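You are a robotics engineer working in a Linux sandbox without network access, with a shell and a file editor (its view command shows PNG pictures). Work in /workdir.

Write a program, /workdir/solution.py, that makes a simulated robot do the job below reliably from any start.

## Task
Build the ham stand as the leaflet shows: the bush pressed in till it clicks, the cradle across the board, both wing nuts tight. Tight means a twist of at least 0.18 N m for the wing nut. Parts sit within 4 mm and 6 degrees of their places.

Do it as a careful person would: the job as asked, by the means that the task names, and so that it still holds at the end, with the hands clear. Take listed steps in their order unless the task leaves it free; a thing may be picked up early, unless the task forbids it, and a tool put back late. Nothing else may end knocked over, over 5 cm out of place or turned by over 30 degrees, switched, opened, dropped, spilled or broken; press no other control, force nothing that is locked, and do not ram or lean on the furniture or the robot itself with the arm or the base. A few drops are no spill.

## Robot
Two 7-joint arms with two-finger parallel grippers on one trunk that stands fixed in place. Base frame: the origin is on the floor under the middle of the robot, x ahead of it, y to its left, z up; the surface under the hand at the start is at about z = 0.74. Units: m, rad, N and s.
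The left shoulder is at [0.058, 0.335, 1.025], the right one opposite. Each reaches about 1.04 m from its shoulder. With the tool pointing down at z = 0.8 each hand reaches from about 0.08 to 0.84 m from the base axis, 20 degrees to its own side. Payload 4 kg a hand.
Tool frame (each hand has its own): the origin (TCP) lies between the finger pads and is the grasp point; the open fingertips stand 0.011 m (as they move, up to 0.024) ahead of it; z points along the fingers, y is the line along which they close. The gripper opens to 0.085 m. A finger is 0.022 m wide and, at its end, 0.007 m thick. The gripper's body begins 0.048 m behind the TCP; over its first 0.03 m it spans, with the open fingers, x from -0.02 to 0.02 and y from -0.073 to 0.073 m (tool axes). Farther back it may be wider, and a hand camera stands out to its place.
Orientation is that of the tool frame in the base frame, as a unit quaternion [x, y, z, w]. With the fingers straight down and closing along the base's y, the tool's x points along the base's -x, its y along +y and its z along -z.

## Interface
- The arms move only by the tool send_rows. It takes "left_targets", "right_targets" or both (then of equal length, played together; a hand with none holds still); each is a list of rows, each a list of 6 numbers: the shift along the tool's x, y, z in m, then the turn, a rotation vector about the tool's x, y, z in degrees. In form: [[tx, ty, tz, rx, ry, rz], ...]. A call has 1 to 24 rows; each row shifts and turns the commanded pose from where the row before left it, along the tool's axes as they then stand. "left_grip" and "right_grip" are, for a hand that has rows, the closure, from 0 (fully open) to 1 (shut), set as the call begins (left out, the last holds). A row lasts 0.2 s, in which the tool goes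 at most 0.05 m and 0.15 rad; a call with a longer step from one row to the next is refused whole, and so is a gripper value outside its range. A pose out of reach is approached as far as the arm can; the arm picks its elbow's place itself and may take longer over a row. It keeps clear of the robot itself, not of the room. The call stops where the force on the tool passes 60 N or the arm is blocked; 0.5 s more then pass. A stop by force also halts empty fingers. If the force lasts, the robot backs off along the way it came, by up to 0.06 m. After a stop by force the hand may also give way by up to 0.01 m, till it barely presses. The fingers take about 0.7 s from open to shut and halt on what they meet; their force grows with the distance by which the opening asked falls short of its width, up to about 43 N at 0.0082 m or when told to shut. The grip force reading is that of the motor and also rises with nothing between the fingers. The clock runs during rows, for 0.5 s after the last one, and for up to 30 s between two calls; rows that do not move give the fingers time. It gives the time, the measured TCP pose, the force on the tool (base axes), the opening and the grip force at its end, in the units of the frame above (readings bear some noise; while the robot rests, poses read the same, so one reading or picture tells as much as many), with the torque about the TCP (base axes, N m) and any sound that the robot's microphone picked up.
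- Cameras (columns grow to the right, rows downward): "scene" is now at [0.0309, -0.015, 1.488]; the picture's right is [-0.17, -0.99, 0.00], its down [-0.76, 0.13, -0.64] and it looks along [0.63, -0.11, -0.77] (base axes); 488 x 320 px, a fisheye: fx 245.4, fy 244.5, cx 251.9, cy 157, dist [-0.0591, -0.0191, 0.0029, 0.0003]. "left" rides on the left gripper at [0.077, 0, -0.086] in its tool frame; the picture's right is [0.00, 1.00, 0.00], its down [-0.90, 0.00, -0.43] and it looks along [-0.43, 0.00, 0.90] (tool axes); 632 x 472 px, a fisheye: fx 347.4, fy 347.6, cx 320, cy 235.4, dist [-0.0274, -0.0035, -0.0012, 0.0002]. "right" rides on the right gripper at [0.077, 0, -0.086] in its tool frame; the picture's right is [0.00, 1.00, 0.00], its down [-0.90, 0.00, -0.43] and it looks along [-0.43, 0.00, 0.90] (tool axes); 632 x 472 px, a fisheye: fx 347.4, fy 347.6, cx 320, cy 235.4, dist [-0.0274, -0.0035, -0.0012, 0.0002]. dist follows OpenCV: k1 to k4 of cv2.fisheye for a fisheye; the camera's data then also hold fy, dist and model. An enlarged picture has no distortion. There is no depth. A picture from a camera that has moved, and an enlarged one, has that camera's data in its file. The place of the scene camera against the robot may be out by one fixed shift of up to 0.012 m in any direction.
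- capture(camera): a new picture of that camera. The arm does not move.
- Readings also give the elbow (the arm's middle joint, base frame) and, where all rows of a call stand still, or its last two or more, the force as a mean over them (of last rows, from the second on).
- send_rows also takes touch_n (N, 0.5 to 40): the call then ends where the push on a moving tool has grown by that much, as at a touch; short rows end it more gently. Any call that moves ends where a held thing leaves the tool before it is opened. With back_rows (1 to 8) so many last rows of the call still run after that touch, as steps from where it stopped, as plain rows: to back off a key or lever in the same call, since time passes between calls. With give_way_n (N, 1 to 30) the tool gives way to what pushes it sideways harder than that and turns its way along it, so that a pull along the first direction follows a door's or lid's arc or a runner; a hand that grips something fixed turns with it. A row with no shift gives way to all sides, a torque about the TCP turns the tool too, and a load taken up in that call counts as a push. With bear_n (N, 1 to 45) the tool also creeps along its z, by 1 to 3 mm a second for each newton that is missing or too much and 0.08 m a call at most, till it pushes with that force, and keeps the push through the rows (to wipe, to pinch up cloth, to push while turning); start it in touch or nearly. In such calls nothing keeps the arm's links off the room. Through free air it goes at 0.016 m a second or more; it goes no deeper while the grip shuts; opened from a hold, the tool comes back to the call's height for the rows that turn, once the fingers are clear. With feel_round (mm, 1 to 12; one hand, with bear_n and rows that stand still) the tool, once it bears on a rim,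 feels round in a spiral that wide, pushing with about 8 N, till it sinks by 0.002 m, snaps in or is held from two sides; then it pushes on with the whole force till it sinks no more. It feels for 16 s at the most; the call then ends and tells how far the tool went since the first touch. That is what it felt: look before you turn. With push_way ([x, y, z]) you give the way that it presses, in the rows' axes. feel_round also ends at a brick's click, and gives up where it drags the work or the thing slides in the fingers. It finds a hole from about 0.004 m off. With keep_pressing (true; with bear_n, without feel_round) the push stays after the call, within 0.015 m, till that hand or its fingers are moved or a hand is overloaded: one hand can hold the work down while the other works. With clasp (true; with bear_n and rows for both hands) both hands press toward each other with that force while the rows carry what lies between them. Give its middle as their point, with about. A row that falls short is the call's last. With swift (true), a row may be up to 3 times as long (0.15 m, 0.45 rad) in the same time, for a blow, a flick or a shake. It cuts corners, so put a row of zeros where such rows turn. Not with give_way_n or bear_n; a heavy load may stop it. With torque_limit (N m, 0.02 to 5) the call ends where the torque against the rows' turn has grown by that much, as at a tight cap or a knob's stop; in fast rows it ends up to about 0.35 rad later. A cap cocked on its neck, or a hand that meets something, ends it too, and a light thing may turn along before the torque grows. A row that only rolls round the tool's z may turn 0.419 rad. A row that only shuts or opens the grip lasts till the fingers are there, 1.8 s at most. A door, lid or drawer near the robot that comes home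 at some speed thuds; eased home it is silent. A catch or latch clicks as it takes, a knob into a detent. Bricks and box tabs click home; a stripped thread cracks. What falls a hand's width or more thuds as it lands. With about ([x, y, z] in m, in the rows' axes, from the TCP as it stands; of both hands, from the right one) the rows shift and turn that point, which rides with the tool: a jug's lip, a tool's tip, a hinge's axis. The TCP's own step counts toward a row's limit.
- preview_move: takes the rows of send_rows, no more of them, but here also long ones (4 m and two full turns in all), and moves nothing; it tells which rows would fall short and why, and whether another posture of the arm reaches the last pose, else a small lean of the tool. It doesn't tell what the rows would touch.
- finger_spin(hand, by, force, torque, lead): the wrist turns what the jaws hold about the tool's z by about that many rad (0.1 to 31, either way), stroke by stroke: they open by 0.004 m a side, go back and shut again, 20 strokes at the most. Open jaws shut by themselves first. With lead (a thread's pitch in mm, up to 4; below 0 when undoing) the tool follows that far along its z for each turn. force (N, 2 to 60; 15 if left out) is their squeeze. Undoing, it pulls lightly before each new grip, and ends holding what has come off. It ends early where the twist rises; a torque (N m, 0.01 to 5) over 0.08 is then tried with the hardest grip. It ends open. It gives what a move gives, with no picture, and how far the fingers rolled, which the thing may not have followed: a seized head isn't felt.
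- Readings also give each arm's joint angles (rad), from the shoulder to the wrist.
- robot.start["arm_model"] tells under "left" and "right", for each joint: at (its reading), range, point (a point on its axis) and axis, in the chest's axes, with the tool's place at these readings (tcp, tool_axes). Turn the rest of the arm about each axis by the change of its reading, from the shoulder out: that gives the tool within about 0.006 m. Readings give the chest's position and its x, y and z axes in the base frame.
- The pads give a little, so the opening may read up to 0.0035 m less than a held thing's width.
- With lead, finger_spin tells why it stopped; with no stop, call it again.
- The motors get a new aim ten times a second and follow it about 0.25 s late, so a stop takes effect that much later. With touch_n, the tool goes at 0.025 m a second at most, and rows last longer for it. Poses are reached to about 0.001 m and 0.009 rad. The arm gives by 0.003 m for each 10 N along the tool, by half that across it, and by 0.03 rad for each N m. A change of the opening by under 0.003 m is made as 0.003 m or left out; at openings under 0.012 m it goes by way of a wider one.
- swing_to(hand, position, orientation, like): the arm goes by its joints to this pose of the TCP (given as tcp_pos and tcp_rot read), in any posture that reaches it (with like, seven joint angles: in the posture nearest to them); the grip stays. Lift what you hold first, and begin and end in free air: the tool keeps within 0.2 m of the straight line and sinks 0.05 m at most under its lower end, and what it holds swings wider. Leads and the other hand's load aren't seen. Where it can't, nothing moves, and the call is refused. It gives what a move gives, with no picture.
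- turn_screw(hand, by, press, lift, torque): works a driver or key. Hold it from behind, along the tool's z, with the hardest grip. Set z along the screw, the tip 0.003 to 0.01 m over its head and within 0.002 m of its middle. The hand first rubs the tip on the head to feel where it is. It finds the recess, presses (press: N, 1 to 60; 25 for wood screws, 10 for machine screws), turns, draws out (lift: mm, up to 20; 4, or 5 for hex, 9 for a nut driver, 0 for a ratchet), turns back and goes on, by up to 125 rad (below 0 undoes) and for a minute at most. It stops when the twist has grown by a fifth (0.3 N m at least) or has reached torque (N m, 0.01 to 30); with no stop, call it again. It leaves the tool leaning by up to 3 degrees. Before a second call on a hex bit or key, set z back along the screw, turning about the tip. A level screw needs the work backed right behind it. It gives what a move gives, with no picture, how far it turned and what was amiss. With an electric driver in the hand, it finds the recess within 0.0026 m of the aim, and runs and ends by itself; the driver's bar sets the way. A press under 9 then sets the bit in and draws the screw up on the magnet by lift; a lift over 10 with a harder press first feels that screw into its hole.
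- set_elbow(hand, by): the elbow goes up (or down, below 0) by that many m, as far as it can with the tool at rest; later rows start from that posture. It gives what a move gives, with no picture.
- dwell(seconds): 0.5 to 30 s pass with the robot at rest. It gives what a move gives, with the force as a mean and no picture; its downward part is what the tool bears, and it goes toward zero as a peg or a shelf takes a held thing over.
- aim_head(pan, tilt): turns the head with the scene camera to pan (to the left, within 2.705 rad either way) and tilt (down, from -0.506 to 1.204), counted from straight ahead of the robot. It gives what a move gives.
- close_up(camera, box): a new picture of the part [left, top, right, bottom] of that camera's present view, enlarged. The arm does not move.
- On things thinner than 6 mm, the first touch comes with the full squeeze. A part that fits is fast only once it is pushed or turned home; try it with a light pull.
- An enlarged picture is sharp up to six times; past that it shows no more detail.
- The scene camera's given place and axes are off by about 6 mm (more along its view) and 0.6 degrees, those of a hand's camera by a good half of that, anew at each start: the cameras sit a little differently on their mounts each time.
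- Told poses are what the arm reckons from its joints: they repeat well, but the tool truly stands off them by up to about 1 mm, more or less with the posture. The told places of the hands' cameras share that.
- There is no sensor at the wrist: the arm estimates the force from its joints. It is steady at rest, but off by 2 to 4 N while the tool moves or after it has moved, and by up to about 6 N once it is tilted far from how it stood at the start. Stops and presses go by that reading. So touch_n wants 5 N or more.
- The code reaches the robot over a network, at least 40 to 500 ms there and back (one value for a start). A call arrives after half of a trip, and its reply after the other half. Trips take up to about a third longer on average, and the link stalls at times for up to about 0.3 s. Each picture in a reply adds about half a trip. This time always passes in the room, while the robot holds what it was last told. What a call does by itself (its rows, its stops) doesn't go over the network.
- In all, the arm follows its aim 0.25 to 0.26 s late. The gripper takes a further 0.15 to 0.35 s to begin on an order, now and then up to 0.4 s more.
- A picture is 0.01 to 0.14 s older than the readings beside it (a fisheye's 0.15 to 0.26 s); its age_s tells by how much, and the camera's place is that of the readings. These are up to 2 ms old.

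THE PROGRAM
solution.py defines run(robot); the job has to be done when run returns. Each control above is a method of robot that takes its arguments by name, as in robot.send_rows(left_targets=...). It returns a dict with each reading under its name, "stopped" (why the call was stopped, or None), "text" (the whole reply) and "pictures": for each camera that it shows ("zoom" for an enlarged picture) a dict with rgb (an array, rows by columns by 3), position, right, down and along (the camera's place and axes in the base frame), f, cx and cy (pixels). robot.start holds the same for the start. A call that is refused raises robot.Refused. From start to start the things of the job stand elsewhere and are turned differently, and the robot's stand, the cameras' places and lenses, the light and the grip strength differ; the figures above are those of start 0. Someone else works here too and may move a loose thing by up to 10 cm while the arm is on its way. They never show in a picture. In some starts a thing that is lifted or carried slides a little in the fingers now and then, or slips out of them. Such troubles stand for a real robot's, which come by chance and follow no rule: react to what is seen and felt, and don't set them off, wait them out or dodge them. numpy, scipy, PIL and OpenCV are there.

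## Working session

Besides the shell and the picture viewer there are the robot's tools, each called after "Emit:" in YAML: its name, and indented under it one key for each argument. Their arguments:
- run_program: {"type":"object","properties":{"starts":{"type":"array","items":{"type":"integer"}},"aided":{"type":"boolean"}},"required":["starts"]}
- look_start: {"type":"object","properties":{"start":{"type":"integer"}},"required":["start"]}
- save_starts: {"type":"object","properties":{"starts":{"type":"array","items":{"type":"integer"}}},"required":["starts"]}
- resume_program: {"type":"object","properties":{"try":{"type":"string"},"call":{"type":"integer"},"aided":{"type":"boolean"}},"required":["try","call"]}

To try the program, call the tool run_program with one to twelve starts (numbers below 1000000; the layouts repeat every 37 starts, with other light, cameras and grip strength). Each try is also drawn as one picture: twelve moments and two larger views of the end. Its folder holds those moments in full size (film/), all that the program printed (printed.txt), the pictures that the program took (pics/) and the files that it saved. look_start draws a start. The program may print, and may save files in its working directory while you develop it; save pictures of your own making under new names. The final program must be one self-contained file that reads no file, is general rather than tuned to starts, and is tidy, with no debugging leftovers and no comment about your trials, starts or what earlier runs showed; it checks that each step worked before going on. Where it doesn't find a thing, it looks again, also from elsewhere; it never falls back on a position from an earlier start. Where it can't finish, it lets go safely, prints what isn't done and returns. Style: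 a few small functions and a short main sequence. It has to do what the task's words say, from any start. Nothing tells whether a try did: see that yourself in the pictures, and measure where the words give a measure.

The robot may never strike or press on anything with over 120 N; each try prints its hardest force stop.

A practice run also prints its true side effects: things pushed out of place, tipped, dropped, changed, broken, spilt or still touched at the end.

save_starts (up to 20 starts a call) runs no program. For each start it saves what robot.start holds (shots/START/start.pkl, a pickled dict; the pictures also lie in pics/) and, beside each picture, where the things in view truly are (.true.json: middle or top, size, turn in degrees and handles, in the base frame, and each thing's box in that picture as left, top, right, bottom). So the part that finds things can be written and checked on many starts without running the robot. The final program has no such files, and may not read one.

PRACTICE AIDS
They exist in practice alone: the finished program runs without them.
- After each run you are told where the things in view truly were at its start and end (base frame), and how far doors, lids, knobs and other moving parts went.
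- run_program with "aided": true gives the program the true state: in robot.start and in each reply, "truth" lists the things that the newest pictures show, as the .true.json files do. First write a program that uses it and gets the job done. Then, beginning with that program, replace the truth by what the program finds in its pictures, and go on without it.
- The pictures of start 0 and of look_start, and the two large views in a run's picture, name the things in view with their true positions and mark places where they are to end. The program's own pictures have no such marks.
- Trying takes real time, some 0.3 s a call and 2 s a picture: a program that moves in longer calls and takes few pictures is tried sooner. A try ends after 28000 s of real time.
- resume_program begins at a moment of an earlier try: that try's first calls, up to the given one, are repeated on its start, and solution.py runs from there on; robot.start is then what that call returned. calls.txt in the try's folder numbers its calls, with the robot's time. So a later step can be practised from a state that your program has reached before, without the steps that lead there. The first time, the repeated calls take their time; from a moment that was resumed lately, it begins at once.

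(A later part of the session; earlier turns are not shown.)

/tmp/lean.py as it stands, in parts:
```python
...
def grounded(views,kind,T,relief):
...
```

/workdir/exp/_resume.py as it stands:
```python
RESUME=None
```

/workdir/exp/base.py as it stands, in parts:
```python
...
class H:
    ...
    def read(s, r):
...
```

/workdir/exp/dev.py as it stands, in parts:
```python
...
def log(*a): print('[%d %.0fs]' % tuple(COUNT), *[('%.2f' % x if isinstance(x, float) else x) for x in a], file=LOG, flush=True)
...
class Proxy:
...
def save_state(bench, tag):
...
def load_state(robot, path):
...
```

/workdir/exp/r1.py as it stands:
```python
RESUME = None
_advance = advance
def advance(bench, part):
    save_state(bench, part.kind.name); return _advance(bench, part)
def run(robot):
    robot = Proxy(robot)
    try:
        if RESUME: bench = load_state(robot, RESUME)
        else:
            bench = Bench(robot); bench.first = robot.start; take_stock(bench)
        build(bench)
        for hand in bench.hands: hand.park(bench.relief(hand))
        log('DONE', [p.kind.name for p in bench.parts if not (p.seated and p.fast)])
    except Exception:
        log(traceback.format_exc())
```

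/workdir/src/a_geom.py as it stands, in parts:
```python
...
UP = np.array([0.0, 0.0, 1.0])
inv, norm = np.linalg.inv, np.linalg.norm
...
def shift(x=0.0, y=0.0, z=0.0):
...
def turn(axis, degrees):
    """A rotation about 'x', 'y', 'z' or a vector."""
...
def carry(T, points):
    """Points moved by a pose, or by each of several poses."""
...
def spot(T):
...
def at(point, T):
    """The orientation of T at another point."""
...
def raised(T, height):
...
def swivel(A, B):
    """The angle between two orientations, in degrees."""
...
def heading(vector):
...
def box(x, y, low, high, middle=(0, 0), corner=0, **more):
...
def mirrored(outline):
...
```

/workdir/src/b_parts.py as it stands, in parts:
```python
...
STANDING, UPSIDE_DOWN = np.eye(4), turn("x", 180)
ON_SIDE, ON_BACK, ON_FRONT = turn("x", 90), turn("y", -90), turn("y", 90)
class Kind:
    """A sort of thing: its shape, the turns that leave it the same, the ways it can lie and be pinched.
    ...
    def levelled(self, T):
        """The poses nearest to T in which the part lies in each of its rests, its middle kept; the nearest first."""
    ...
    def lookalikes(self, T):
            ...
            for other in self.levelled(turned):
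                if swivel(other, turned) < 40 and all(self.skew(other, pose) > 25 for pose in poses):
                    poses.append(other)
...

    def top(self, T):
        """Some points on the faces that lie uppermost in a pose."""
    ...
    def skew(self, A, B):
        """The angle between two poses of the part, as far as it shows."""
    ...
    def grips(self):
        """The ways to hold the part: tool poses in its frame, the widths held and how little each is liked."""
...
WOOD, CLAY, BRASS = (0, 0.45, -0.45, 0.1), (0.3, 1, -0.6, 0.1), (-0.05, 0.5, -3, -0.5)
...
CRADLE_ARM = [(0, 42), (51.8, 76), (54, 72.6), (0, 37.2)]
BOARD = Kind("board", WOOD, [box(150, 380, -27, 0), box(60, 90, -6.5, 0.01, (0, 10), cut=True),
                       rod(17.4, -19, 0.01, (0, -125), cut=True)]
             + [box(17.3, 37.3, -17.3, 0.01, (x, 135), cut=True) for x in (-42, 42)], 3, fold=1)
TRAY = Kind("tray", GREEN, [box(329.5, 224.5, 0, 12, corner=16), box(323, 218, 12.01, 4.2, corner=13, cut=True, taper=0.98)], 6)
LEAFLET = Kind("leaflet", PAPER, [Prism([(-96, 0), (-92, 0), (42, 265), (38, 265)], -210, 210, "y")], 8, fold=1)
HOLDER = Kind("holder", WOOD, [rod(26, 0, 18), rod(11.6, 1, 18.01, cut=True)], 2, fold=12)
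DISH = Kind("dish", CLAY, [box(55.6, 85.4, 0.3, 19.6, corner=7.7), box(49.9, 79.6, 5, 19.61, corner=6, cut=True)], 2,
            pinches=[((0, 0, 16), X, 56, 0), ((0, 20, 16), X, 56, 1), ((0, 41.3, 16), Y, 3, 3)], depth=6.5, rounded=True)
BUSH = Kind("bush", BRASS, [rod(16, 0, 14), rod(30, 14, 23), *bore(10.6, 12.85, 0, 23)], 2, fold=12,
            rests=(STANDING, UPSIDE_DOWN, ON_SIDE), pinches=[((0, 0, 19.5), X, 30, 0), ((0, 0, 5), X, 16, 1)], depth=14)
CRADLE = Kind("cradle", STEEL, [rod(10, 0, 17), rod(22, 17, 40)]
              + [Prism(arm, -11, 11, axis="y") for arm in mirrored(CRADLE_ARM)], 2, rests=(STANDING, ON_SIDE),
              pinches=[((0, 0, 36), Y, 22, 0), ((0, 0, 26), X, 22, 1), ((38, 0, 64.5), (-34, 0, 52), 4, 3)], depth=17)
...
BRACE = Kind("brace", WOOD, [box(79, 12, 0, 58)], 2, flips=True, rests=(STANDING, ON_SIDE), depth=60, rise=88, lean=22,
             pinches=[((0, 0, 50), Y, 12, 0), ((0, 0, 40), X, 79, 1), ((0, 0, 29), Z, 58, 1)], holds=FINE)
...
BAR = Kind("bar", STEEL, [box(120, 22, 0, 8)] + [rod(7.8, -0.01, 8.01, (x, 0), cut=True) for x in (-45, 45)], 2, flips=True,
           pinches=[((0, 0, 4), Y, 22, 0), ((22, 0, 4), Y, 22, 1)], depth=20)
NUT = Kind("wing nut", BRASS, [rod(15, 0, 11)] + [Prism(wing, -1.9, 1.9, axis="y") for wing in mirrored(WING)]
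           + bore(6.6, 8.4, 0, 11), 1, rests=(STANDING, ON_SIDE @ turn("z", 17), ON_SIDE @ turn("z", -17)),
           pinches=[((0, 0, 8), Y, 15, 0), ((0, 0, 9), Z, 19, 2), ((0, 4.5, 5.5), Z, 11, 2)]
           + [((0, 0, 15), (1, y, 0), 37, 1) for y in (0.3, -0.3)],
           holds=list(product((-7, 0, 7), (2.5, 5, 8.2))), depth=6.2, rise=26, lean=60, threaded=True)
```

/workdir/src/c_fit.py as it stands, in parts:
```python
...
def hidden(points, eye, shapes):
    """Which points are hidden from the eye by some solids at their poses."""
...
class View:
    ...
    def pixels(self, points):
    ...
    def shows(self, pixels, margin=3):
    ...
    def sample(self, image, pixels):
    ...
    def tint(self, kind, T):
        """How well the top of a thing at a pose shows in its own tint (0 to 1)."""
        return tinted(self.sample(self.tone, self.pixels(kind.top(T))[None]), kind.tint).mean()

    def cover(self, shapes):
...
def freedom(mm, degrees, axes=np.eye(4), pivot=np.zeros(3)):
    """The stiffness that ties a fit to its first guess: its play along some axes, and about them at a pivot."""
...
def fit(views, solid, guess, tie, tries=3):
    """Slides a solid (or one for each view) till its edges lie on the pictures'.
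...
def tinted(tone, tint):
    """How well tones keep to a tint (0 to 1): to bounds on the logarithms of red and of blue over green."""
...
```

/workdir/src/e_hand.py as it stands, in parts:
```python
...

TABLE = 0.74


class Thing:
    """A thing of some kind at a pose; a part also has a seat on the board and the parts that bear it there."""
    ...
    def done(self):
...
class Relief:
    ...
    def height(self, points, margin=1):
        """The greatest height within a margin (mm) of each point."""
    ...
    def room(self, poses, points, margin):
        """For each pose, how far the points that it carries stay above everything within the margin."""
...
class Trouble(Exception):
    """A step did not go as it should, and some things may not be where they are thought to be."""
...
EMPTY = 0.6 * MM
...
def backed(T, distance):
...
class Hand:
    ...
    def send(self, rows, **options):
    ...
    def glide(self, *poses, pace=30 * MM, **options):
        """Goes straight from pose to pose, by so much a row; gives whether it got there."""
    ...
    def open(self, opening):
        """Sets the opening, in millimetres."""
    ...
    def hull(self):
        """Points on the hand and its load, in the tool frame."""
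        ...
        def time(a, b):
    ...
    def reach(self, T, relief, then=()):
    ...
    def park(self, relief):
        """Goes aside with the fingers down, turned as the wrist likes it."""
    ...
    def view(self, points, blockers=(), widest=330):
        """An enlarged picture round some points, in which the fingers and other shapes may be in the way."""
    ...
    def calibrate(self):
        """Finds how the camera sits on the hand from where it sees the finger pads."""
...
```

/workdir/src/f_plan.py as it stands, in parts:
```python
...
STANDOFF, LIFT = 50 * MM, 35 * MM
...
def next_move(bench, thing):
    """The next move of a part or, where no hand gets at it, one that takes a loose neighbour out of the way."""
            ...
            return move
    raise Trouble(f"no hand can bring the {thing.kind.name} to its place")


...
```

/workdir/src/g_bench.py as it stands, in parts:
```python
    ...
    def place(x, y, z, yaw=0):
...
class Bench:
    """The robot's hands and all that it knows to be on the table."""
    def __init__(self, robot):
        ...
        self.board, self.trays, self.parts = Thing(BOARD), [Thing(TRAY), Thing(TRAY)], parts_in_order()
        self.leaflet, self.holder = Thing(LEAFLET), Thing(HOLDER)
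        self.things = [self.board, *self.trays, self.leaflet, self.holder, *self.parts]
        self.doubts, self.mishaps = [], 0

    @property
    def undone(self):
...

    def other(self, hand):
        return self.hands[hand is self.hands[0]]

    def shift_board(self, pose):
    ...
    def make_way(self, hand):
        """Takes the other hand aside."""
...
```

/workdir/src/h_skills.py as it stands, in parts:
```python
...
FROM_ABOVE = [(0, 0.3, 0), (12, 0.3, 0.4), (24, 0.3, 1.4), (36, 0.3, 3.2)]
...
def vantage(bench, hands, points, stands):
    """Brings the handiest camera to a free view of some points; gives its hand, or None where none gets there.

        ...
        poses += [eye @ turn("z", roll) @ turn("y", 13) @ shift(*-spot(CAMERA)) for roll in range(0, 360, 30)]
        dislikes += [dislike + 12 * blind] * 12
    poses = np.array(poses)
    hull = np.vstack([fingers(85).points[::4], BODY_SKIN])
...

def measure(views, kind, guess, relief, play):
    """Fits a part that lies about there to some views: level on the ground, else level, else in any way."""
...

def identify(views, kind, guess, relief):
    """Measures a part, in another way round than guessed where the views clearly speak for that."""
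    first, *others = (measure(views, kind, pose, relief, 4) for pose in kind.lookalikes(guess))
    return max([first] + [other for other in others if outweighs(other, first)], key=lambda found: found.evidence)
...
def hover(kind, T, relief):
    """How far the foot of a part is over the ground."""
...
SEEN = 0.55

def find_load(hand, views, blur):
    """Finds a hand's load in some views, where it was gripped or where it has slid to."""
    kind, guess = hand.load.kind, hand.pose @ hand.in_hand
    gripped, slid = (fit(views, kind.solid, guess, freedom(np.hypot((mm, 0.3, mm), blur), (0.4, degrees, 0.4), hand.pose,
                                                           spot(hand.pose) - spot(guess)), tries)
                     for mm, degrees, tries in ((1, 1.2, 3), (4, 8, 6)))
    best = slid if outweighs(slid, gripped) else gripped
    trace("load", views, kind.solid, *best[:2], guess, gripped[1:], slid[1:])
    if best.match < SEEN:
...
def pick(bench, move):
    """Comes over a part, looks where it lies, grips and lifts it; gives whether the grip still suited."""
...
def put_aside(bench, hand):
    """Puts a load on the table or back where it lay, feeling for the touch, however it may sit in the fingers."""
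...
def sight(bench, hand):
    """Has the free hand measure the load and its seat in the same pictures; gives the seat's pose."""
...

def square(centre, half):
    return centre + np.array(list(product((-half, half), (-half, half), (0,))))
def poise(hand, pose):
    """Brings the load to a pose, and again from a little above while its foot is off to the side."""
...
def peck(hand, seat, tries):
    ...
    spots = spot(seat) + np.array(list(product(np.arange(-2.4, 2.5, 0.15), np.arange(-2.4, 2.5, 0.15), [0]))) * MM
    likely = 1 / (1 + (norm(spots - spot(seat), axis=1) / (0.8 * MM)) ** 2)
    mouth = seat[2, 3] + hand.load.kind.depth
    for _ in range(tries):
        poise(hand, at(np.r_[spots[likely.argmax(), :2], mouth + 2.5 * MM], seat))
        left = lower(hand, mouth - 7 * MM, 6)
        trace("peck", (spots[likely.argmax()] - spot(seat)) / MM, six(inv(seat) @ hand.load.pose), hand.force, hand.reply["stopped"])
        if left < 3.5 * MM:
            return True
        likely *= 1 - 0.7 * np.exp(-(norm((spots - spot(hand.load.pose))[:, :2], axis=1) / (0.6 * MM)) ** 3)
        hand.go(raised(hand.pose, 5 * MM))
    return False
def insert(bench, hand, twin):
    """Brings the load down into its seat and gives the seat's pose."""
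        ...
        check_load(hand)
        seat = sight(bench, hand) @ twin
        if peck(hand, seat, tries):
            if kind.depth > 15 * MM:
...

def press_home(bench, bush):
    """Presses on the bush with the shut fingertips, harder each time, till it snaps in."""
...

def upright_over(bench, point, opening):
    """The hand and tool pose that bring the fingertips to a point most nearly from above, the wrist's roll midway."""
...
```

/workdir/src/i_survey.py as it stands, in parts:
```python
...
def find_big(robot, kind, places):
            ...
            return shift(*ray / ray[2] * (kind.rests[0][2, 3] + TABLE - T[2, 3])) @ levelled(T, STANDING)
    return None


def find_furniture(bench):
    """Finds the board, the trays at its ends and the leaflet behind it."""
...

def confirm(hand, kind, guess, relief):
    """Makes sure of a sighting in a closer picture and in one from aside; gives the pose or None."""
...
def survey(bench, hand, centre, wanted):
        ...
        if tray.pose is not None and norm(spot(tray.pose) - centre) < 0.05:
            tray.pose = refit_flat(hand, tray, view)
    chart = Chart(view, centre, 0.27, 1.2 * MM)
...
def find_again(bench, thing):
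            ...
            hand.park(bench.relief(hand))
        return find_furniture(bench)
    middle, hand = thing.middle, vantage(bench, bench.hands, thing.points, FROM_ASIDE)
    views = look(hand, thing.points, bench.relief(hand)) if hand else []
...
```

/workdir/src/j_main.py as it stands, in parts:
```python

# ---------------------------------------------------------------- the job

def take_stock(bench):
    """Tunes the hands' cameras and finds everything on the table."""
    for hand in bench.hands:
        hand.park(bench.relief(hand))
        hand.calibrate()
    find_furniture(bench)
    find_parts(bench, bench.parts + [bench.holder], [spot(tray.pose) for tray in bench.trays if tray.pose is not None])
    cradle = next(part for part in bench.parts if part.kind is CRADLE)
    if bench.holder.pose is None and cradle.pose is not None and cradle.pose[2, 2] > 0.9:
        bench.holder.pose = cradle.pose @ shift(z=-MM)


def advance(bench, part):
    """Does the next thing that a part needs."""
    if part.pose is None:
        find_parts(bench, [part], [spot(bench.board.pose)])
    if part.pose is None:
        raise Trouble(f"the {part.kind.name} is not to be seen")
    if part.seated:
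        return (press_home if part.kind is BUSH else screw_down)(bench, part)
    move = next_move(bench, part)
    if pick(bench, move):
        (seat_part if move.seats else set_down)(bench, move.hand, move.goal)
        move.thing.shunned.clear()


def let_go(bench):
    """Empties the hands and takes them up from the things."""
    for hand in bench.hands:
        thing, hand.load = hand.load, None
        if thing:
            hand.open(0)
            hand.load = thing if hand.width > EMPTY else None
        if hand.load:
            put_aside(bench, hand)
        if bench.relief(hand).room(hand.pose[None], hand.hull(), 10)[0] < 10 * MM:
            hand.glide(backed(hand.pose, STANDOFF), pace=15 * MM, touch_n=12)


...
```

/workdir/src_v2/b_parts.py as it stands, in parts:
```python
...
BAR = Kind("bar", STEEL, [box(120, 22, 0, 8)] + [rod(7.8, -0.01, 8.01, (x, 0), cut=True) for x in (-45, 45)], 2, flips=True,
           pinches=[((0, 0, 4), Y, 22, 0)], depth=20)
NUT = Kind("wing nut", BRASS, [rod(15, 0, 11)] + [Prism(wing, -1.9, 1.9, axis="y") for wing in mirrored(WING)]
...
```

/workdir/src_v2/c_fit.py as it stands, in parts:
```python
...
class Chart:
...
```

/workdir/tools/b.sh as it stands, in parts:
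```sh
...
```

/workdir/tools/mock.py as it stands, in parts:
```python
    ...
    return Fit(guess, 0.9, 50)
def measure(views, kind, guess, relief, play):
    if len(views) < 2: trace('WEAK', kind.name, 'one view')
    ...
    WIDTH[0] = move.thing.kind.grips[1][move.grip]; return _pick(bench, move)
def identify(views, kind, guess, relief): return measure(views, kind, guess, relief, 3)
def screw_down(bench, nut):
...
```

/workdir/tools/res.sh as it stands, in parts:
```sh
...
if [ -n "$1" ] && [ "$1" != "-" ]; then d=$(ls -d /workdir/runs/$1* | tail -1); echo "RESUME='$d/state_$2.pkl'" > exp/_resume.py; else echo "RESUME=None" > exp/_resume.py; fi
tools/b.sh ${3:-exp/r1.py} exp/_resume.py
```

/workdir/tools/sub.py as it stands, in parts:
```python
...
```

```bash
cd /workdir && cp -r src src_bak32 && python3 - <<'E'
import sys; sys.path.insert(0,'tools')
from sub import sub, between
# ---- parts
sub('src/b_parts.py','pinches=[((0, 0, 4), Y, 22, 0), ((22, 0, 4), Y, 22, 1)], depth=20)','pinches=[((0, 0, 4), Y, 22, 0)], depth=20)')
sub('src/b_parts.py','rests=(STANDING, ON_SIDE @ turn("z", 17), ON_SIDE @ turn("z", -17)),','rests=[STANDING] + [ON_SIDE @ turn("z", roll) for roll in (17, 0, -17)],')
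sub('src/b_parts.py','for y in (0.3, -0.3)]','for y in (0.3, 0, -0.3)]')
sub('src/b_parts.py','''DISH = Kind(''','''DISH = Kind(''')
open('src/b_parts.py','a').write('''BATTENS = {BRACE: Kind("battens", WOOD, [box(72, 6, 0, 8, (0, y)) for y in (-17, 17)], 3),
           BAR: Kind("battens", WOOD, [box(6, 30, 0, 8, (x, 0)) for x in (-24, 24)], 3)}
''')
# ---- tint counts only what shows
sub('src/c_fit.py','''        return tinted(self.sample(self.tone, self.pixels(kind.top(T))[None]), kind.tint).mean()
''','''        points = kind.top(T)
        shown = self.shows(self.pixels(points)) & ~hidden(points, spot(self.pose), self.blockers)
        return np.mean(shown * tinted(self.sample(self.tone, self.pixels(points)[None]), kind.tint))
''')
# ---- measure
between('src/h_skills.py','def measure(','def identify(','''def grounded(kind, T, views, relief):
    """A pose moved along the line of sight till the part stands on the ground."""
    ray = carry(T, kind.solid.middle) - np.mean([spot(view.pose) for view in views], 0)
    return shift(*-hover(kind, T, relief) * ray / min(ray[2], -0.5 * norm(ray))) @ T


def measure(views, kind, guess, relief):
    """Fits a part that lies about there to some views: level on the ground, else level, else leaning in any way."""
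    middle, level = carry(guess, kind.solid.middle), kind.levelled(guess)[0]
    leaning = [grounded(kind, shift(*middle) @ turn(turn("z", bearing)[:3, 0], lean) @ shift(*-middle) @ guess, views, relief)
               for lean, bearing in product((11, 24), range(0, 360, 45))]
    ways = [([grounded(kind, level, views, relief)] * 3, (4, 4, 0.3), (0.05, 0.05, 4), 0), ([level] * 3, 4, (0.05, 0.05, 4), 0.04),
            ([guess] * 3 + leaning, 3, 5, 0.2)]
    best, lead = None, -1
    for starts, mm, degrees, doubt in ways:
        if lead < 0.95 - doubt:
            found = max((fit(views, kind.solid, T, freedom(mm, degrees, pivot=T[:3, :3] @ kind.solid.middle), [seed])
                         for seed, T in enumerate(starts)), key=lambda found: found.evidence)
            if found.match - doubt > lead:
                best, lead = found, found.match - doubt
    level = kind.levelled(best.pose)[0]
    trace("measure", views, kind.solid, *best[:2], guess)
    return best._replace(pose=level) if kind is NUT and swivel(level, best.pose) < 10 else best


''')
sub('src/h_skills.py','measure(views, kind, pose, relief, 4)','measure(views, kind, pose, relief)')
E
grep -n "tries" src/*.py; grep -n "fit(" src/*.py | grep -v "^src/c_fit.py:.*def"
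```

```text
src/c_fit.py:153:        tries = best[dice.integers(len(best), size=count)] + scatter * dice.standard_normal((count, 6))
src/c_fit.py:154:        moves = tries @ spread.T
src/c_fit.py:158:        scores = np.mean([e.scores(poses, cell) for e in edges], 0) - 0.002 * np.sum(tries ** 2, 1)
src/c_fit.py:159:        best = tries[np.argsort(-scores)[:25]]
src/c_fit.py:176:def fit(views, solid, guess, tie, tries=3):
src/c_fit.py:185:    starts = [sweep(first, guess, tie, seed) for seed in range(tries)]
src/h_skills.py:112:                                                           spot(hand.pose) - spot(guess)), tries)
src/h_skills.py:113:                     for mm, degrees, tries in ((1, 1.2, 3), (4, 8, 6)))
src/h_skills.py:255:def peck(hand, seat, tries):
src/h_skills.py:260:    for _ in range(tries):
src/h_skills.py:274:    for tries in (4, 10, 16):
src/h_skills.py:277:        if peck(hand, seat, tries):
src/c_fit.py:257:        T, match, _ = fit([view], kind.solid, guess, freedom(play, (1, 1, 3), pivot=guess[:3, :3] @ kind.solid.middle), 1)
src/e_hand.py:297:        T, match, _ = fit(views, pads, inv(CAMERA), freedom(3, 0.3))
src/h_skills.py:69:            found = max((fit(views, kind.solid, T, freedom(mm, degrees, pivot=T[:3, :3] @ kind.solid.middle), [seed])
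src/h_skills.py:111:    gripped, slid = (fit(views, kind.solid, guess, freedom(np.hypot((mm, 0.3, mm), blur), (0.4, degrees, 0.4), hand.pose,
src/h_skills.py:202:        T, match, _ = fit(views, BOARD.solid, board.pose, tie)
src/h_skills.py:210:        T, match, _ = fit(views, bearer.kind.solid, bearer.pose, tie)
src/h_skills.py:296:    T, match, _ = fit(views, thing.kind.solid, thing.pose, freedom((1.5, 1.5, 4), 1.5))
src/h_skills.py:352:    T, match, _ = fit(views, NUT.solid, nut.pose, freedom(mm, (0.3, 0.3, degrees)))
src/h_skills.py:392:    T, match, _ = fit(views, BAR.solid, bar.pose, freedom(2, 0.5))
src/i_survey.py:41:    T, match, _ = fit([view], thing.kind.solid, thing.pose, freedom((10, 10, 0.01), (0.002, 0.002, 2)))
```

```bash
cd /workdir && python3 - <<'E'
import sys; sys.path.insert(0,'tools')
from sub import sub, between
sub('src/h_skills.py','''    ways = [([grounded(kind, level, views, relief)] * 3, (4, 4, 0.3), (0.05, 0.05, 4), 0), ([level] * 3, 4, (0.05, 0.05, 4), 0.04),
            ([guess] * 3 + leaning, 3, 5, 0.2)]
    best, lead = None, -1
    for starts, mm, degrees, doubt in ways:
        if lead < 0.95 - doubt:
            found = max((fit(views, kind.solid, T, freedom(mm, degrees, pivot=T[:3, :3] @ kind.solid.middle), [seed])
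                         for seed, T in enumerate(starts)), key=lambda found: found.evidence)
''','''    ways = [([grounded(kind, level, views, relief)], (4, 4, 0.3), (0.05, 0.05, 4), 0), ([level], 4, (0.05, 0.05, 4), 0.04),
            ([guess], 4, 6, 0.19), (leaning, 3, 4, 0.2)]
    best, lead = None, -1
    for starts, mm, degrees, doubt in ways:
        if lead < 0.97 - doubt - 0.12 * (starts is leaning):
            found = max((fit(views, kind.solid, T, freedom(mm, degrees, pivot=T[:3, :3] @ kind.solid.middle), 1 if starts is leaning else 3)
                         for T in starts), key=lambda found: found.evidence)
''')
sub('src/b_parts.py','all(self.skew(other, pose) > 25 for pose in poses)','all(self.skew(other, pose) > 12 for pose in poses)')
between('src/h_skills.py','def find_load(','    best = slid if','''def find_load(hand, views, blur):
    """Finds a hand's load in some views, where it was gripped or where it has slid to."""
    kind, guess = hand.load.kind, hand.pose @ hand.in_hand
    askew = 7 if kind is NUT else 0.4
    gripped, slid = (fit(views, kind.solid, guess, freedom(np.hypot((mm, 0.3, mm), blur), degrees, hand.pose,
                                                           spot(hand.pose) - spot(guess)), tries)
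                     for mm, degrees, tries in ((1, (0.4, 1.2, 0.4), 3), (4, (askew, 8, askew), 6)))
''')
# ---- pecking
sub('src/h_skills.py','''    likely = 1 / (1 + (norm(spots - spot(seat), axis=1) / (0.8 * MM)) ** 2)
''','''    likely = 1 / (1 + (norm(spots - spot(seat), axis=1) / (1.2 * MM)) ** 2)
''')
sub('src/h_skills.py','''        poise(hand, at(np.r_[spots[likely.argmax(), :2], mouth + 2.5 * MM], seat))
''','''        aim = spots[likely.argmax()]
        poise(hand, at(np.r_[aim[:2], mouth + 2.5 * MM], seat))
''')
sub('src/h_skills.py','''        likely *= 1 - 0.7 * np.exp(-(norm((spots - spot(hand.load.pose))[:, :2], axis=1) / (0.6 * MM)) ** 3)
''','''        for miss in (aim, spot(hand.load.pose)):
            likely *= 1 - 0.6 * np.exp(-(norm((spots - miss)[:, :2], axis=1) / (0.65 * MM)) ** 3)
''')
sub('src/h_skills.py','(spots[likely.argmax()] - spot(seat)) / MM','(aim - spot(seat)) / MM')
# ---- other vantages after mishaps
sub('src/h_skills.py','''        dislikes += [dislike + 12 * blind] * 12
''','''        dislikes += [dislike + 12 * blind + bench.dice.uniform(0, 2 * min(bench.setbacks, 2))] * 12
''')
E
python3 - <<'E'
import numpy as np
from itertools import product
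MM=1; norm=np.linalg.norm
spots=np.array(list(product(np.arange(-2.4,2.5,.15),np.arange(-2.4,2.5,.15))))
def sim(scale,ex,rad,useaim,sig,clear,N=1500,seed=0):
    r=np.random.default_rng(seed); n=[]
    for _ in range(N):
        err=r.normal(0,sig,2); L=1/(1+(norm(spots,axis=1)/scale)**2)
        for k in range(1,31):
            aim=spots[L.argmax()]; land=aim+r.normal(0,.35,2)
            if norm(land+r.normal(0,.12,2)-err)<clear: break
            for m in ([aim] if useaim else [])+[land]: L*=1-ex*np.exp(-(norm(spots-m,axis=1)/rad)**3)
        n.append(k)
    n=np.array(n); return '%.1f >4:%.2f >14:%.3f'%(n.mean(),(n>4).mean(),(n>14).mean())
for sig,clear in ((.5,.7),(.8,.6),(1.1,.8)):
    print(sig,clear,'old',sim(.8,.7,.6,0,sig,clear),'| new',sim(1.2,.6,.65,1,sig,clear),'| land only',sim(1.2,.9,.75,0,sig,clear),'|',sim(1.0,.75,.8,1,sig,clear))
E
```

```text
0.5 0.7 old 2.6 >4:0.14 >14:0.009 | new 3.7 >4:0.18 >14:0.062 | land only 2.6 >4:0.12 >14:0.015 | 4.9 >4:0.20 >14:0.125
0.8 0.6 old 7.4 >4:0.50 >14:0.160 | new 8.4 >4:0.50 >14:0.194 | land only 7.9 >4:0.49 >14:0.171 | 10.7 >4:0.53 >14:0.306
1.1 0.8 old 9.2 >4:0.56 >14:0.236 | new 7.0 >4:0.49 >14:0.140 | land only 7.1 >4:0.50 >14:0.141 | 7.2 >4:0.47 >14:0.146
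```

```bash
cd /workdir && python3 - <<'E'
import sys; sys.path.insert(0,'tools')
from sub import sub, between
sub('src/h_skills.py','''        for miss in (aim, spot(hand.load.pose)):
            likely *= 1 - 0.6 * np.exp(-(norm((spots - miss)[:, :2], axis=1) / (0.65 * MM)) ** 3)
''','''        likely *= 1 - 0.85 * np.exp(-(norm((spots - spot(hand.load.pose))[:, :2], axis=1) / (0.75 * MM)) ** 3)
''')
sub('src/h_skills.py','bench.dice.uniform(0, 2 * min(bench.setbacks, 2))','bench.dice.uniform(0, 3 * bool(bench.mishaps))')
sub('src/h_skills.py','''        seat = sight(bench, hand) @ twin
''','''        seat = twice(sight, bench, hand) @ twin
''')
sub('src/h_skills.py','''def square(centre, half):''','''def twice(step, bench, *arguments):
    """Runs a step that only looks, and once more, from elsewhere, if it fails."""
    try:
        return step(bench, *arguments)
    except Trouble as trouble:
        trace("TROUBLE", "once:", trouble)
        bench.mishaps += 1
        return step(bench, *arguments)


def square(centre, half):''')
between('src/h_skills.py','def press_home(','def upright_over(','''def touch(bench, point):
    """Sets the shut fingertips of a hand lightly on a point; gives the hand."""
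    hand, T = upright_over(bench, point, 0)
    bench.make_way(hand)
    hand.open(0)
    hand.reach(raised(T, 12 * MM), bench.relief(hand), [T])
    hand.heard = ""
    hand.glide(raised(T, -5 * MM), pace=2 * MM, touch_n=6)
    return hand


def bear(hand, force, way=np.zeros(3)):
    """Presses straight down with a force while the hand goes some way."""
    axes = hand.pose[:3, :3]
    hand.send([np.r_[way @ axes / 10, 0, 0, 0]] * 10, bear_n=force, push_way=(-UP @ axes).tolist())
    trace("press", force, spot(hand.pose) / MM, hand.force, hand.reply["stopped"])


def drag(bench, thing):
    """Draws a part that no hand can grip towards the most open side, with the fingertips on its top."""
    relief, top = bench.relief(thing, *bench.hands), thing.kind.top(thing.pose)
    ways = [25 * MM * turn("z", bearing)[:3, 0] for bearing in range(0, 360, 30)]
    crowding = [sum(relief.height(thing.points + part * way, margin).mean() for part in (0.5, 1) for margin in (1, 8, 20))
                + 0.02 * norm(thing.middle + way - [0.5, 0, TABLE]) for way in ways]
    hand = touch(bench, top[norm(top - thing.middle - 20 * MM * UP, axis=1).argmin()])
    bear(hand, 5, ways[np.argmin(crowding)])
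    hand.glide(raised(hand.pose, STANDOFF))
    thing.pose = shift(*ways[np.argmin(crowding)]) @ thing.pose


def press_home(bench, bush):
    """Presses on the bush with the shut fingertips, harder each time, till it snaps in."""
    hand = touch(bench, carry(bush.pose, [0, 0, BUSH.solid.high[2]]))
    for force in (15, 25, 35, 45):
        if "snap" not in hand.heard:
            bear(hand, force)
    hand.glide(raised(hand.pose, STANDOFF))
    if "snap" not in hand.heard:
        raise Trouble("the bush does not click", bush)
    bush.pose, bush.fast = at([*spot(bush.pose)[:2], (bench.board.pose @ bush.seat)[2, 3]], bush.pose), True


''')
sub('src/f_plan.py','''    raise Trouble(f"no hand can bring the {thing.kind.name} to its place")
''','''    return None
''')
# ---- board
between('src/i_survey.py','def find_furniture(','def confirm(','''def spot_board(bench):
    """Finds roughly where the board is with the scene camera."""
    pose, known = find_big(bench.robot, BOARD, [(0.65, 0.07), (0.65, -0.15), (0.65, 0.25), (0.5, 0), (0.8, 0)]), bench.board.pose
    if pose is None:
        raise Trouble("the board is not to be seen")
    if known is None or norm(spot(pose) - spot(known)) > 30 * MM or swivel(pose, known) > 4:
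        bench.shift_board(pose)


def measure_board(bench):
    """Measures the board from above with a hand's camera; gives by how much that mends its place."""
    board, rough = bench.board, spot(bench.board.pose)
    hand = vantage(bench, bench.hands, square(rough, 0.08), FROM_ABOVE)
    if hand:
        bench.shift_board(refit_flat(board, hand.view(board.points, bench.relief(hand).blockers, widest=460)))
    return spot(board.pose) - rough


def find_furniture(bench):
    """Finds the board, the trays at its ends and the leaflet behind it."""
    spot_board(bench)
    x, y = spot(bench.board.pose)[:2]
    for tray, side in zip(bench.trays, (0.33, -0.33)):
        tray.pose = find_big(bench.robot, TRAY, [(x - 0.05, y + side), (x - 0.05, y + 1.4 * side)])
    bench.leaflet.pose = find_big(bench.robot, LEAFLET, [(x + 0.25, y + side) for side in (0, 0.2, -0.2)])
    mend = shift(*measure_board(bench))
    for thing in [*bench.trays, bench.leaflet]:
        thing.pose = None if thing.pose is None else mend @ thing.pose


def refit_flat(thing, view):
    """Betters the pose of the board or a tray from a wide view."""
    T, match, _ = fit([view], thing.kind.solid, thing.pose, freedom((14, 14, 0.01), (0.002, 0.002, 2)), 8)
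    trace("flat", [view], thing.kind.solid, T, match, thing.pose)
    return T if match > SEEN else thing.pose


''')
sub('src/i_survey.py','refit_flat(hand, tray, view)','refit_flat(tray, view)')
sub('src/i_survey.py','''        return find_furniture(bench)
''','''        spot_board(bench)
        return measure_board(bench)
''')
sub('src/g_bench.py','''        self.leaflet, self.holder = Thing(LEAFLET), Thing(HOLDER)
        self.things = [self.board, *self.trays, self.leaflet, self.holder, *self.parts]
        self.doubts, self.mishaps = [], 0
''','''        self.leaflet, self.holder = Thing(LEAFLET), Thing(HOLDER)
        self.battens = {kind: Thing(BATTENS[kind]) for kind in BATTENS}
        self.things = [self.board, *self.trays, self.leaflet, self.holder, *self.parts, *self.battens.values()]
        self.doubts, self.mishaps, self.dice = [], 0, np.random.default_rng(0)
''')
open('src/j_main.py','w').write('''

# ---------------------------------------------------------------- the job

def take_stock(bench):
    """Tunes the hands' cameras and finds everything on the table."""
    for hand in bench.hands:
        hand.park(bench.relief(hand))
        hand.calibrate()
    find_furniture(bench)
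    find_parts(bench, bench.parts + [bench.holder], [spot(tray.pose) for tray in bench.trays if tray.pose is not None])
    for part in (part for part in bench.parts if part.pose is not None):
        if part.kind is CRADLE and part.pose[2, 2] > 0.9 and bench.holder.pose is None:
            bench.holder.pose = part.pose @ shift(z=-MM)
        if part.kind in BATTENS and hover(part.kind, part.pose, bench.relief(part, *bench.hands)) > 4 * MM:
            bench.battens[part.kind].pose = shift(*part.middle[:2], TRAY_FLOOR) @ turn("z", heading(part.pose[:3, 0]))
    bench.stocked = True


def advance(bench, part):
    """Does the next thing that a part needs."""
    if part.pose is None:
        find_parts(bench, [part], [spot(bench.board.pose)])
    if part.pose is None:
        raise Trouble(f"the {part.kind.name} is not to be seen")
    if part.seated:
        return (press_home if part.kind is BUSH else screw_down)(bench, part)
    move = next_move(bench, part)
    if not move:
        if bench.mishaps % 2:
            drag(bench, part)
        raise Trouble(f"no hand gets at the {part.kind.name}", part)
    if pick(bench, move):
        (seat_part if move.seats else set_down)(bench, move.hand, move.goal)
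        move.thing.shunned.clear()


def let_go(bench):
    """Empties the hands and takes them up from the things."""
    for hand in bench.hands:
        thing, hand.load = hand.load, None
        if thing:
            bench.doubt(thing)
            hand.open(0)
            hand.load = thing if hand.width > EMPTY else None
        if hand.load:
            put_aside(bench, hand)
        if bench.relief(hand).room(hand.pose[None], hand.hull(), 10)[0] < 10 * MM:
            hand.glide(backed(hand.pose, STANDOFF), pace=15 * MM, touch_n=12)


def next_step(bench):
    """Clears up after a mishap, or else goes on with the first part that is not done."""
    let_go(bench)
    if not bench.stocked:
        take_stock(bench)
    elif bench.doubts:
        find_again(bench, bench.doubts.pop(0))
    else:
        part = bench.undone[0]
        advance(bench, part)
        bench.mishaps *= not part.done


def stand_clear(bench):
    let_go(bench)
    for hand in bench.hands:
        hand.park(bench.relief(hand))


def attempt(step, bench):
    """Runs a step and gives whether it went well; notes the things that a mishap in it leaves in doubt."""
    try:
        step(bench)
        return True
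    except (Trouble, bench.robot.Refused) as trouble:
        print(f"Setback: {trouble}.")
        trace("TROUBLE", trouble)
        bench.doubt(*getattr(trouble, "doubts", ()))
        bench.mishaps += 1
        return False


def build(bench):
    for _ in range(120):
        if bench.undone and bench.mishaps < 12:
            attempt(next_step, bench)
    any(attempt(stand_clear, bench) for _ in range(3))
''')
sub('src/g_bench.py','''    def other(self, hand):''','''    def doubt(self, *things):
        self.doubts += [thing for thing in things if thing not in self.doubts]

    def other(self, hand):''')
sub('src/g_bench.py','self.doubts, self.mishaps, self.dice = [], 0, np.random.default_rng(0)','self.stocked, self.doubts, self.mishaps, self.dice = False, [], 0, np.random.default_rng(0)')
sub('src/e_hand.py','TABLE = 0.74\n','TABLE, TRAY_FLOOR = 0.74, 0.744\n')
open('exp/r1.py','w').write('''RESUME = None
_advance = advance
def advance(bench, part):
    save_state(bench, part.kind.name); return _advance(bench, part)
def run(robot):
    global print
    robot = Proxy(robot); print = lambda *a, **k: _print(*a, **k) if k else None
    try:
        if RESUME: bench = load_state(robot, RESUME); bench.stocked = True
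        else:
            bench = Bench(robot); bench.first = robot.start
        if 'hook' in globals(): hook(bench)
        build(bench)
        log('DONE', [p.kind.name for p in bench.undone])
    except Exception:
        log(traceback.format_exc())
_print = print
''')
E
python3 - <<'E'
exec(open('/workdir/tools/geo.py').read())
def trace(tag,*a):
    if tag=='plan': print(a)
b=state('032_start5',814); nut=b.parts[-1]; print(nut.pose)
for T in NUT.levelled(nut.pose)[:3]:
    print(swivel(T,nut.pose))
nut.pose=NUT.levelled(nut.pose)[0]; t0=time.time(); next_move(b,nut); print(time.time()-t0,len(NUT.grips[0]))
E
```

```text
[[ 0.127  0.003 -0.992  0.642]
 [-0.992 -0.021 -0.127 -0.24 ]
 [-0.022  1.     0.001  0.752]
 [ 0.     0.     0.     1.   ]]
1.242918635168866
15.757679877641976
18.242399424570678
('wing nut', 'right', np.int64(37), np.int64(906), np.True_, np.float64(5.450909355889426), np.float64(0.0), np.float64(90.00000000007175))
2.156449556350708 1490
```

```bash
cd /workdir && python3 - <<'E'
import sys; sys.path.insert(0,'tools')
from sub import sub, between
sub('src/b_parts.py','''for arm in mirrored(CRADLE_ARM)], 2, rests=(STANDING, ON_SIDE),''','''for arm in mirrored(CRADLE_ARM)], 2, rests=(STANDING, ON_SIDE, turn("y", 56)),''')
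sub('tools/mock.py','def measure(views, kind, guess, relief, play):','def measure(views, kind, guess, relief):')
sub('tools/mock.py','measure(views, kind, guess, relief, 3)','measure(views, kind, guess, relief)')
E
(timeout 550 python3 tools/mock.py 0 4 6 > /tmp/m1.txt 2>&1 &) ; timeout 550 python3 tools/mock.py 7 8 10; cat /tmp/m1.txt
```

```text
start 7 [0.675 0.02  0.767]
  total 887 s, cpu 39
start 8 [0.575 0.17  0.767]
  total 895 s, cpu 28
start 10 [0.725 0.02  0.767]
  wing nut  76s cpu 2 |  right 37 1431 True 6.8 0.3 90.0 | WEAK fork left 15.0
  total 852 s, cpu 23
start 0 [0.725 0.07  0.767]
  total 936 s, cpu 38
start 4 [0.625 0.07  0.767]
  total 1004 s, cpu 32
start 6 [0.575 0.12  0.767]
```

```bash
cd /workdir && sleep 20; cat /tmp/m1.txt; tools/res.sh
```

```text
start 0 [0.725 0.07  0.767]
  total 936 s, cpu 38
start 4 [0.625 0.07  0.767]
  total 1004 s, cpu 32
start 6 [0.575 0.12  0.767]
  total 929 s, cpu 25
```

Emit:
run_program:
  starts: [0,4,6]
  aided: true

```text
start 0: the program ran to its end; ended at 1780 s after 906 calls; force stops 0; side effects: none; picture: runs/033_start0/film.png
truly, at the start (base frame, m): ham stand board middle [0.725, 0.07, 0.753], turned -90.0 degrees; upright middle [0.671, 0.483, 0.752], turned -94.0 degrees; spacer sleeve middle [0.596, 0.34, 0.759], turned -94.0 degrees; upright middle [0.665, 0.397, 0.752], turned -94.0 degrees; spacer sleeve middle [0.726, 0.331, 0.759], turned -94.0 degrees; brace panel middle [0.645, -0.214, 0.758], turned 112.0 degrees; hoof saddle middle [0.764, -0.195, 0.757], turned -88.0 degrees; clamp bar middle [0.766, -0.263, 0.756], turned -88.0 degrees; hip cradle middle [0.768, -0.329, 0.783], turned -88.0 degrees; drip dish middle [0.648, -0.322, 0.754], turned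 2.0 degrees; wing nut middle [0.569, -0.207, 0.751], turned -165.0 degrees; wing nut middle [0.56, -0.279, 0.751], turned -5.0 degrees; swivel bush middle [0.567, -0.366, 0.755], turned 13.0 degrees; green parts tray middle [0.672, 0.419, 0.746], turned -94.0 degrees; green spares tray middle [0.681, -0.263, 0.751], turned -88.0 degrees
truly, at the end (base frame, m): ham stand board middle [0.725, 0.07, 0.753], turned -90.0 degrees; upright middle [0.767, 0.205, 0.867], turned -91.0 degrees; spacer sleeve middle [0.77, 0.205, 0.948], turned 118.0 degrees; upright middle [0.683, 0.204, 0.867], turned 89.0 degrees; spacer sleeve middle [0.68, 0.204, 0.948], turned -21.0 degrees; brace panel middle [0.725, 0.205, 0.876], turned 91.0 degrees; hoof saddle middle [0.725, 0.204, 0.92], turned -89.0 degrees; clamp bar middle [0.725, 0.204, 0.967], turned 91.0 degrees; hip cradle middle [0.725, -0.055, 0.797], turned -90.0 degrees; drip dish middle [0.725, 0.081, 0.771], turned 90.0 degrees; wing nut middle [0.681, 0.204, 0.981], turned 122.0 degrees; wing nut middle [0.77, 0.205, 0.981], turned 136.0 degrees; swivel bush middle [0.725, -0.055, 0.765], turned -77.0 degrees; green parts tray middle [0.672, 0.419, 0.746], turned -94.0 degrees

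start 4: the program ran to its end; ended at 2746 s after 1273 calls; force stops 0; side effects: none; picture: runs/033_start4/film.png
truly, at the start (base frame, m): ham stand board middle [0.625, 0.07, 0.753], turned -90.0 degrees; upright middle [0.554, 0.475, 0.752], turned -88.0 degrees; spacer sleeve middle [0.493, 0.325, 0.759], turned -88.0 degrees; upright middle [0.556, 0.389, 0.752], turned -88.0 degrees; spacer sleeve middle [0.623, 0.329, 0.759], turned -88.0 degrees; brace panel middle [0.541, -0.229, 0.758], turned 117.0 degrees; hoof saddle middle [0.66, -0.207, 0.757], turned -87.0 degrees; clamp bar middle [0.663, -0.275, 0.756], turned -87.0 degrees; hip cradle middle [0.667, -0.341, 0.783], turned -87.0 degrees; drip dish middle [0.546, -0.337, 0.754], turned 3.0 degrees; wing nut middle [0.462, -0.199, 0.751], turned -60.0 degrees; wing nut middle [0.464, -0.302, 0.751], turned 170.0 degrees; swivel bush middle [0.464, -0.354, 0.755], turned -87.0 degrees; green spares tray middle [0.578, -0.278, 0.751], turned -87.0 degrees; green parts tray middle [0.561, 0.411, 0.746], turned -88.0 degrees
truly, at the end (base frame, m): ham stand board middle [0.625, 0.07, 0.753], turned -90.0 degrees; upright middle [0.583, 0.205, 0.867], turned 89.0 degrees; spacer sleeve middle [0.67, 0.206, 0.948], turned -157.0 degrees; upright middle [0.667, 0.205, 0.867], turned -91.0 degrees; spacer sleeve middle [0.58, 0.204, 0.948], turned -23.0 degrees; brace panel middle [0.625, 0.205, 0.876], turned 91.0 degrees; hoof saddle middle [0.625, 0.204, 0.92], turned -89.0 degrees; clamp bar middle [0.625, 0.205, 0.967], turned -90.0 degrees; hip cradle middle [0.625, -0.055, 0.797], turned -90.0 degrees; drip dish middle [0.626, 0.079, 0.771], turned -90.0 degrees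; wing nut middle [0.58, 0.205, 0.981], turned -57.0 degrees; wing nut middle [0.67, 0.205, 0.981], turned 39.0 degrees; swivel bush middle [0.625, -0.055, 0.765], turned 67.0 degrees; green parts tray middle [0.561, 0.411, 0.746], turned -88.0 degrees; green spares tray middle [0.578, -0.278, 0.751], turned -87.0 degrees

start 6: the program ran to its end; ended at 2643 s after 1440 calls; force stops 0; side effects: none; picture: runs/033_start6/film.png
truly, at the start (base frame, m): ham stand board middle [0.575, 0.12, 0.753], turned -90.0 degrees; upright middle [0.52, 0.519, 0.752], turned -90.0 degrees; spacer sleeve middle [0.455, 0.371, 0.759], turned -90.0 degrees; upright middle [0.52, 0.433, 0.752], turned -90.0 degrees; spacer sleeve middle [0.585, 0.371, 0.759], turned -90.0 degrees; brace panel middle [0.504, -0.168, 0.758], turned 126.0 degrees; hoof saddle middle [0.625, -0.158, 0.757], turned -93.0 degrees; clamp bar middle [0.621, -0.226, 0.756], turned -93.0 degrees; hip cradle middle [0.686, -0.293, 0.782], turned -91.0 degrees; drip dish middle [0.498, -0.275, 0.754], turned -3.0 degrees; wing nut middle [0.413, -0.164, 0.751], turned -57.0 degrees; wing nut middle [0.387, -0.218, 0.751], turned 98.0 degrees; swivel bush middle [0.393, -0.287, 0.755], turned -165.0 degrees; green spares tray middle [0.536, -0.219, 0.751], turned -93.0 degrees
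truly, at the end (base frame, m): ham stand board middle [0.575, 0.12, 0.753], turned -90.0 degrees; upright middle [0.617, 0.255, 0.867], turned -91.0 degrees; spacer sleeve middle [0.62, 0.255, 0.948], turned -22.0 degrees; upright middle [0.533, 0.255, 0.867], turned 89.0 degrees; spacer sleeve middle [0.531, 0.254, 0.948], turned 159.0 degrees; brace panel middle [0.575, 0.255, 0.876], turned -90.0 degrees; hoof saddle middle [0.574, 0.255, 0.92], turned -89.0 degrees; clamp bar middle [0.575, 0.254, 0.967], turned -90.0 degrees; hip cradle middle [0.575, -0.005, 0.797], turned -90.0 degrees; drip dish middle [0.575, 0.131, 0.771], turned -90.0 degrees; wing nut middle [0.62, 0.255, 0.981], turned 138.0 degrees; wing nut middle [0.53, 0.255, 0.981], turned 131.0 degrees; swivel bush middle [0.575, -0.005, 0.765], turned -41.0 degrees; green parts tray middle [0.525, 0.455, 0.746], turned -90.0 degrees; green spares tray middle [0.525, -0.22, 0.751], turned -93.0 degrees
```

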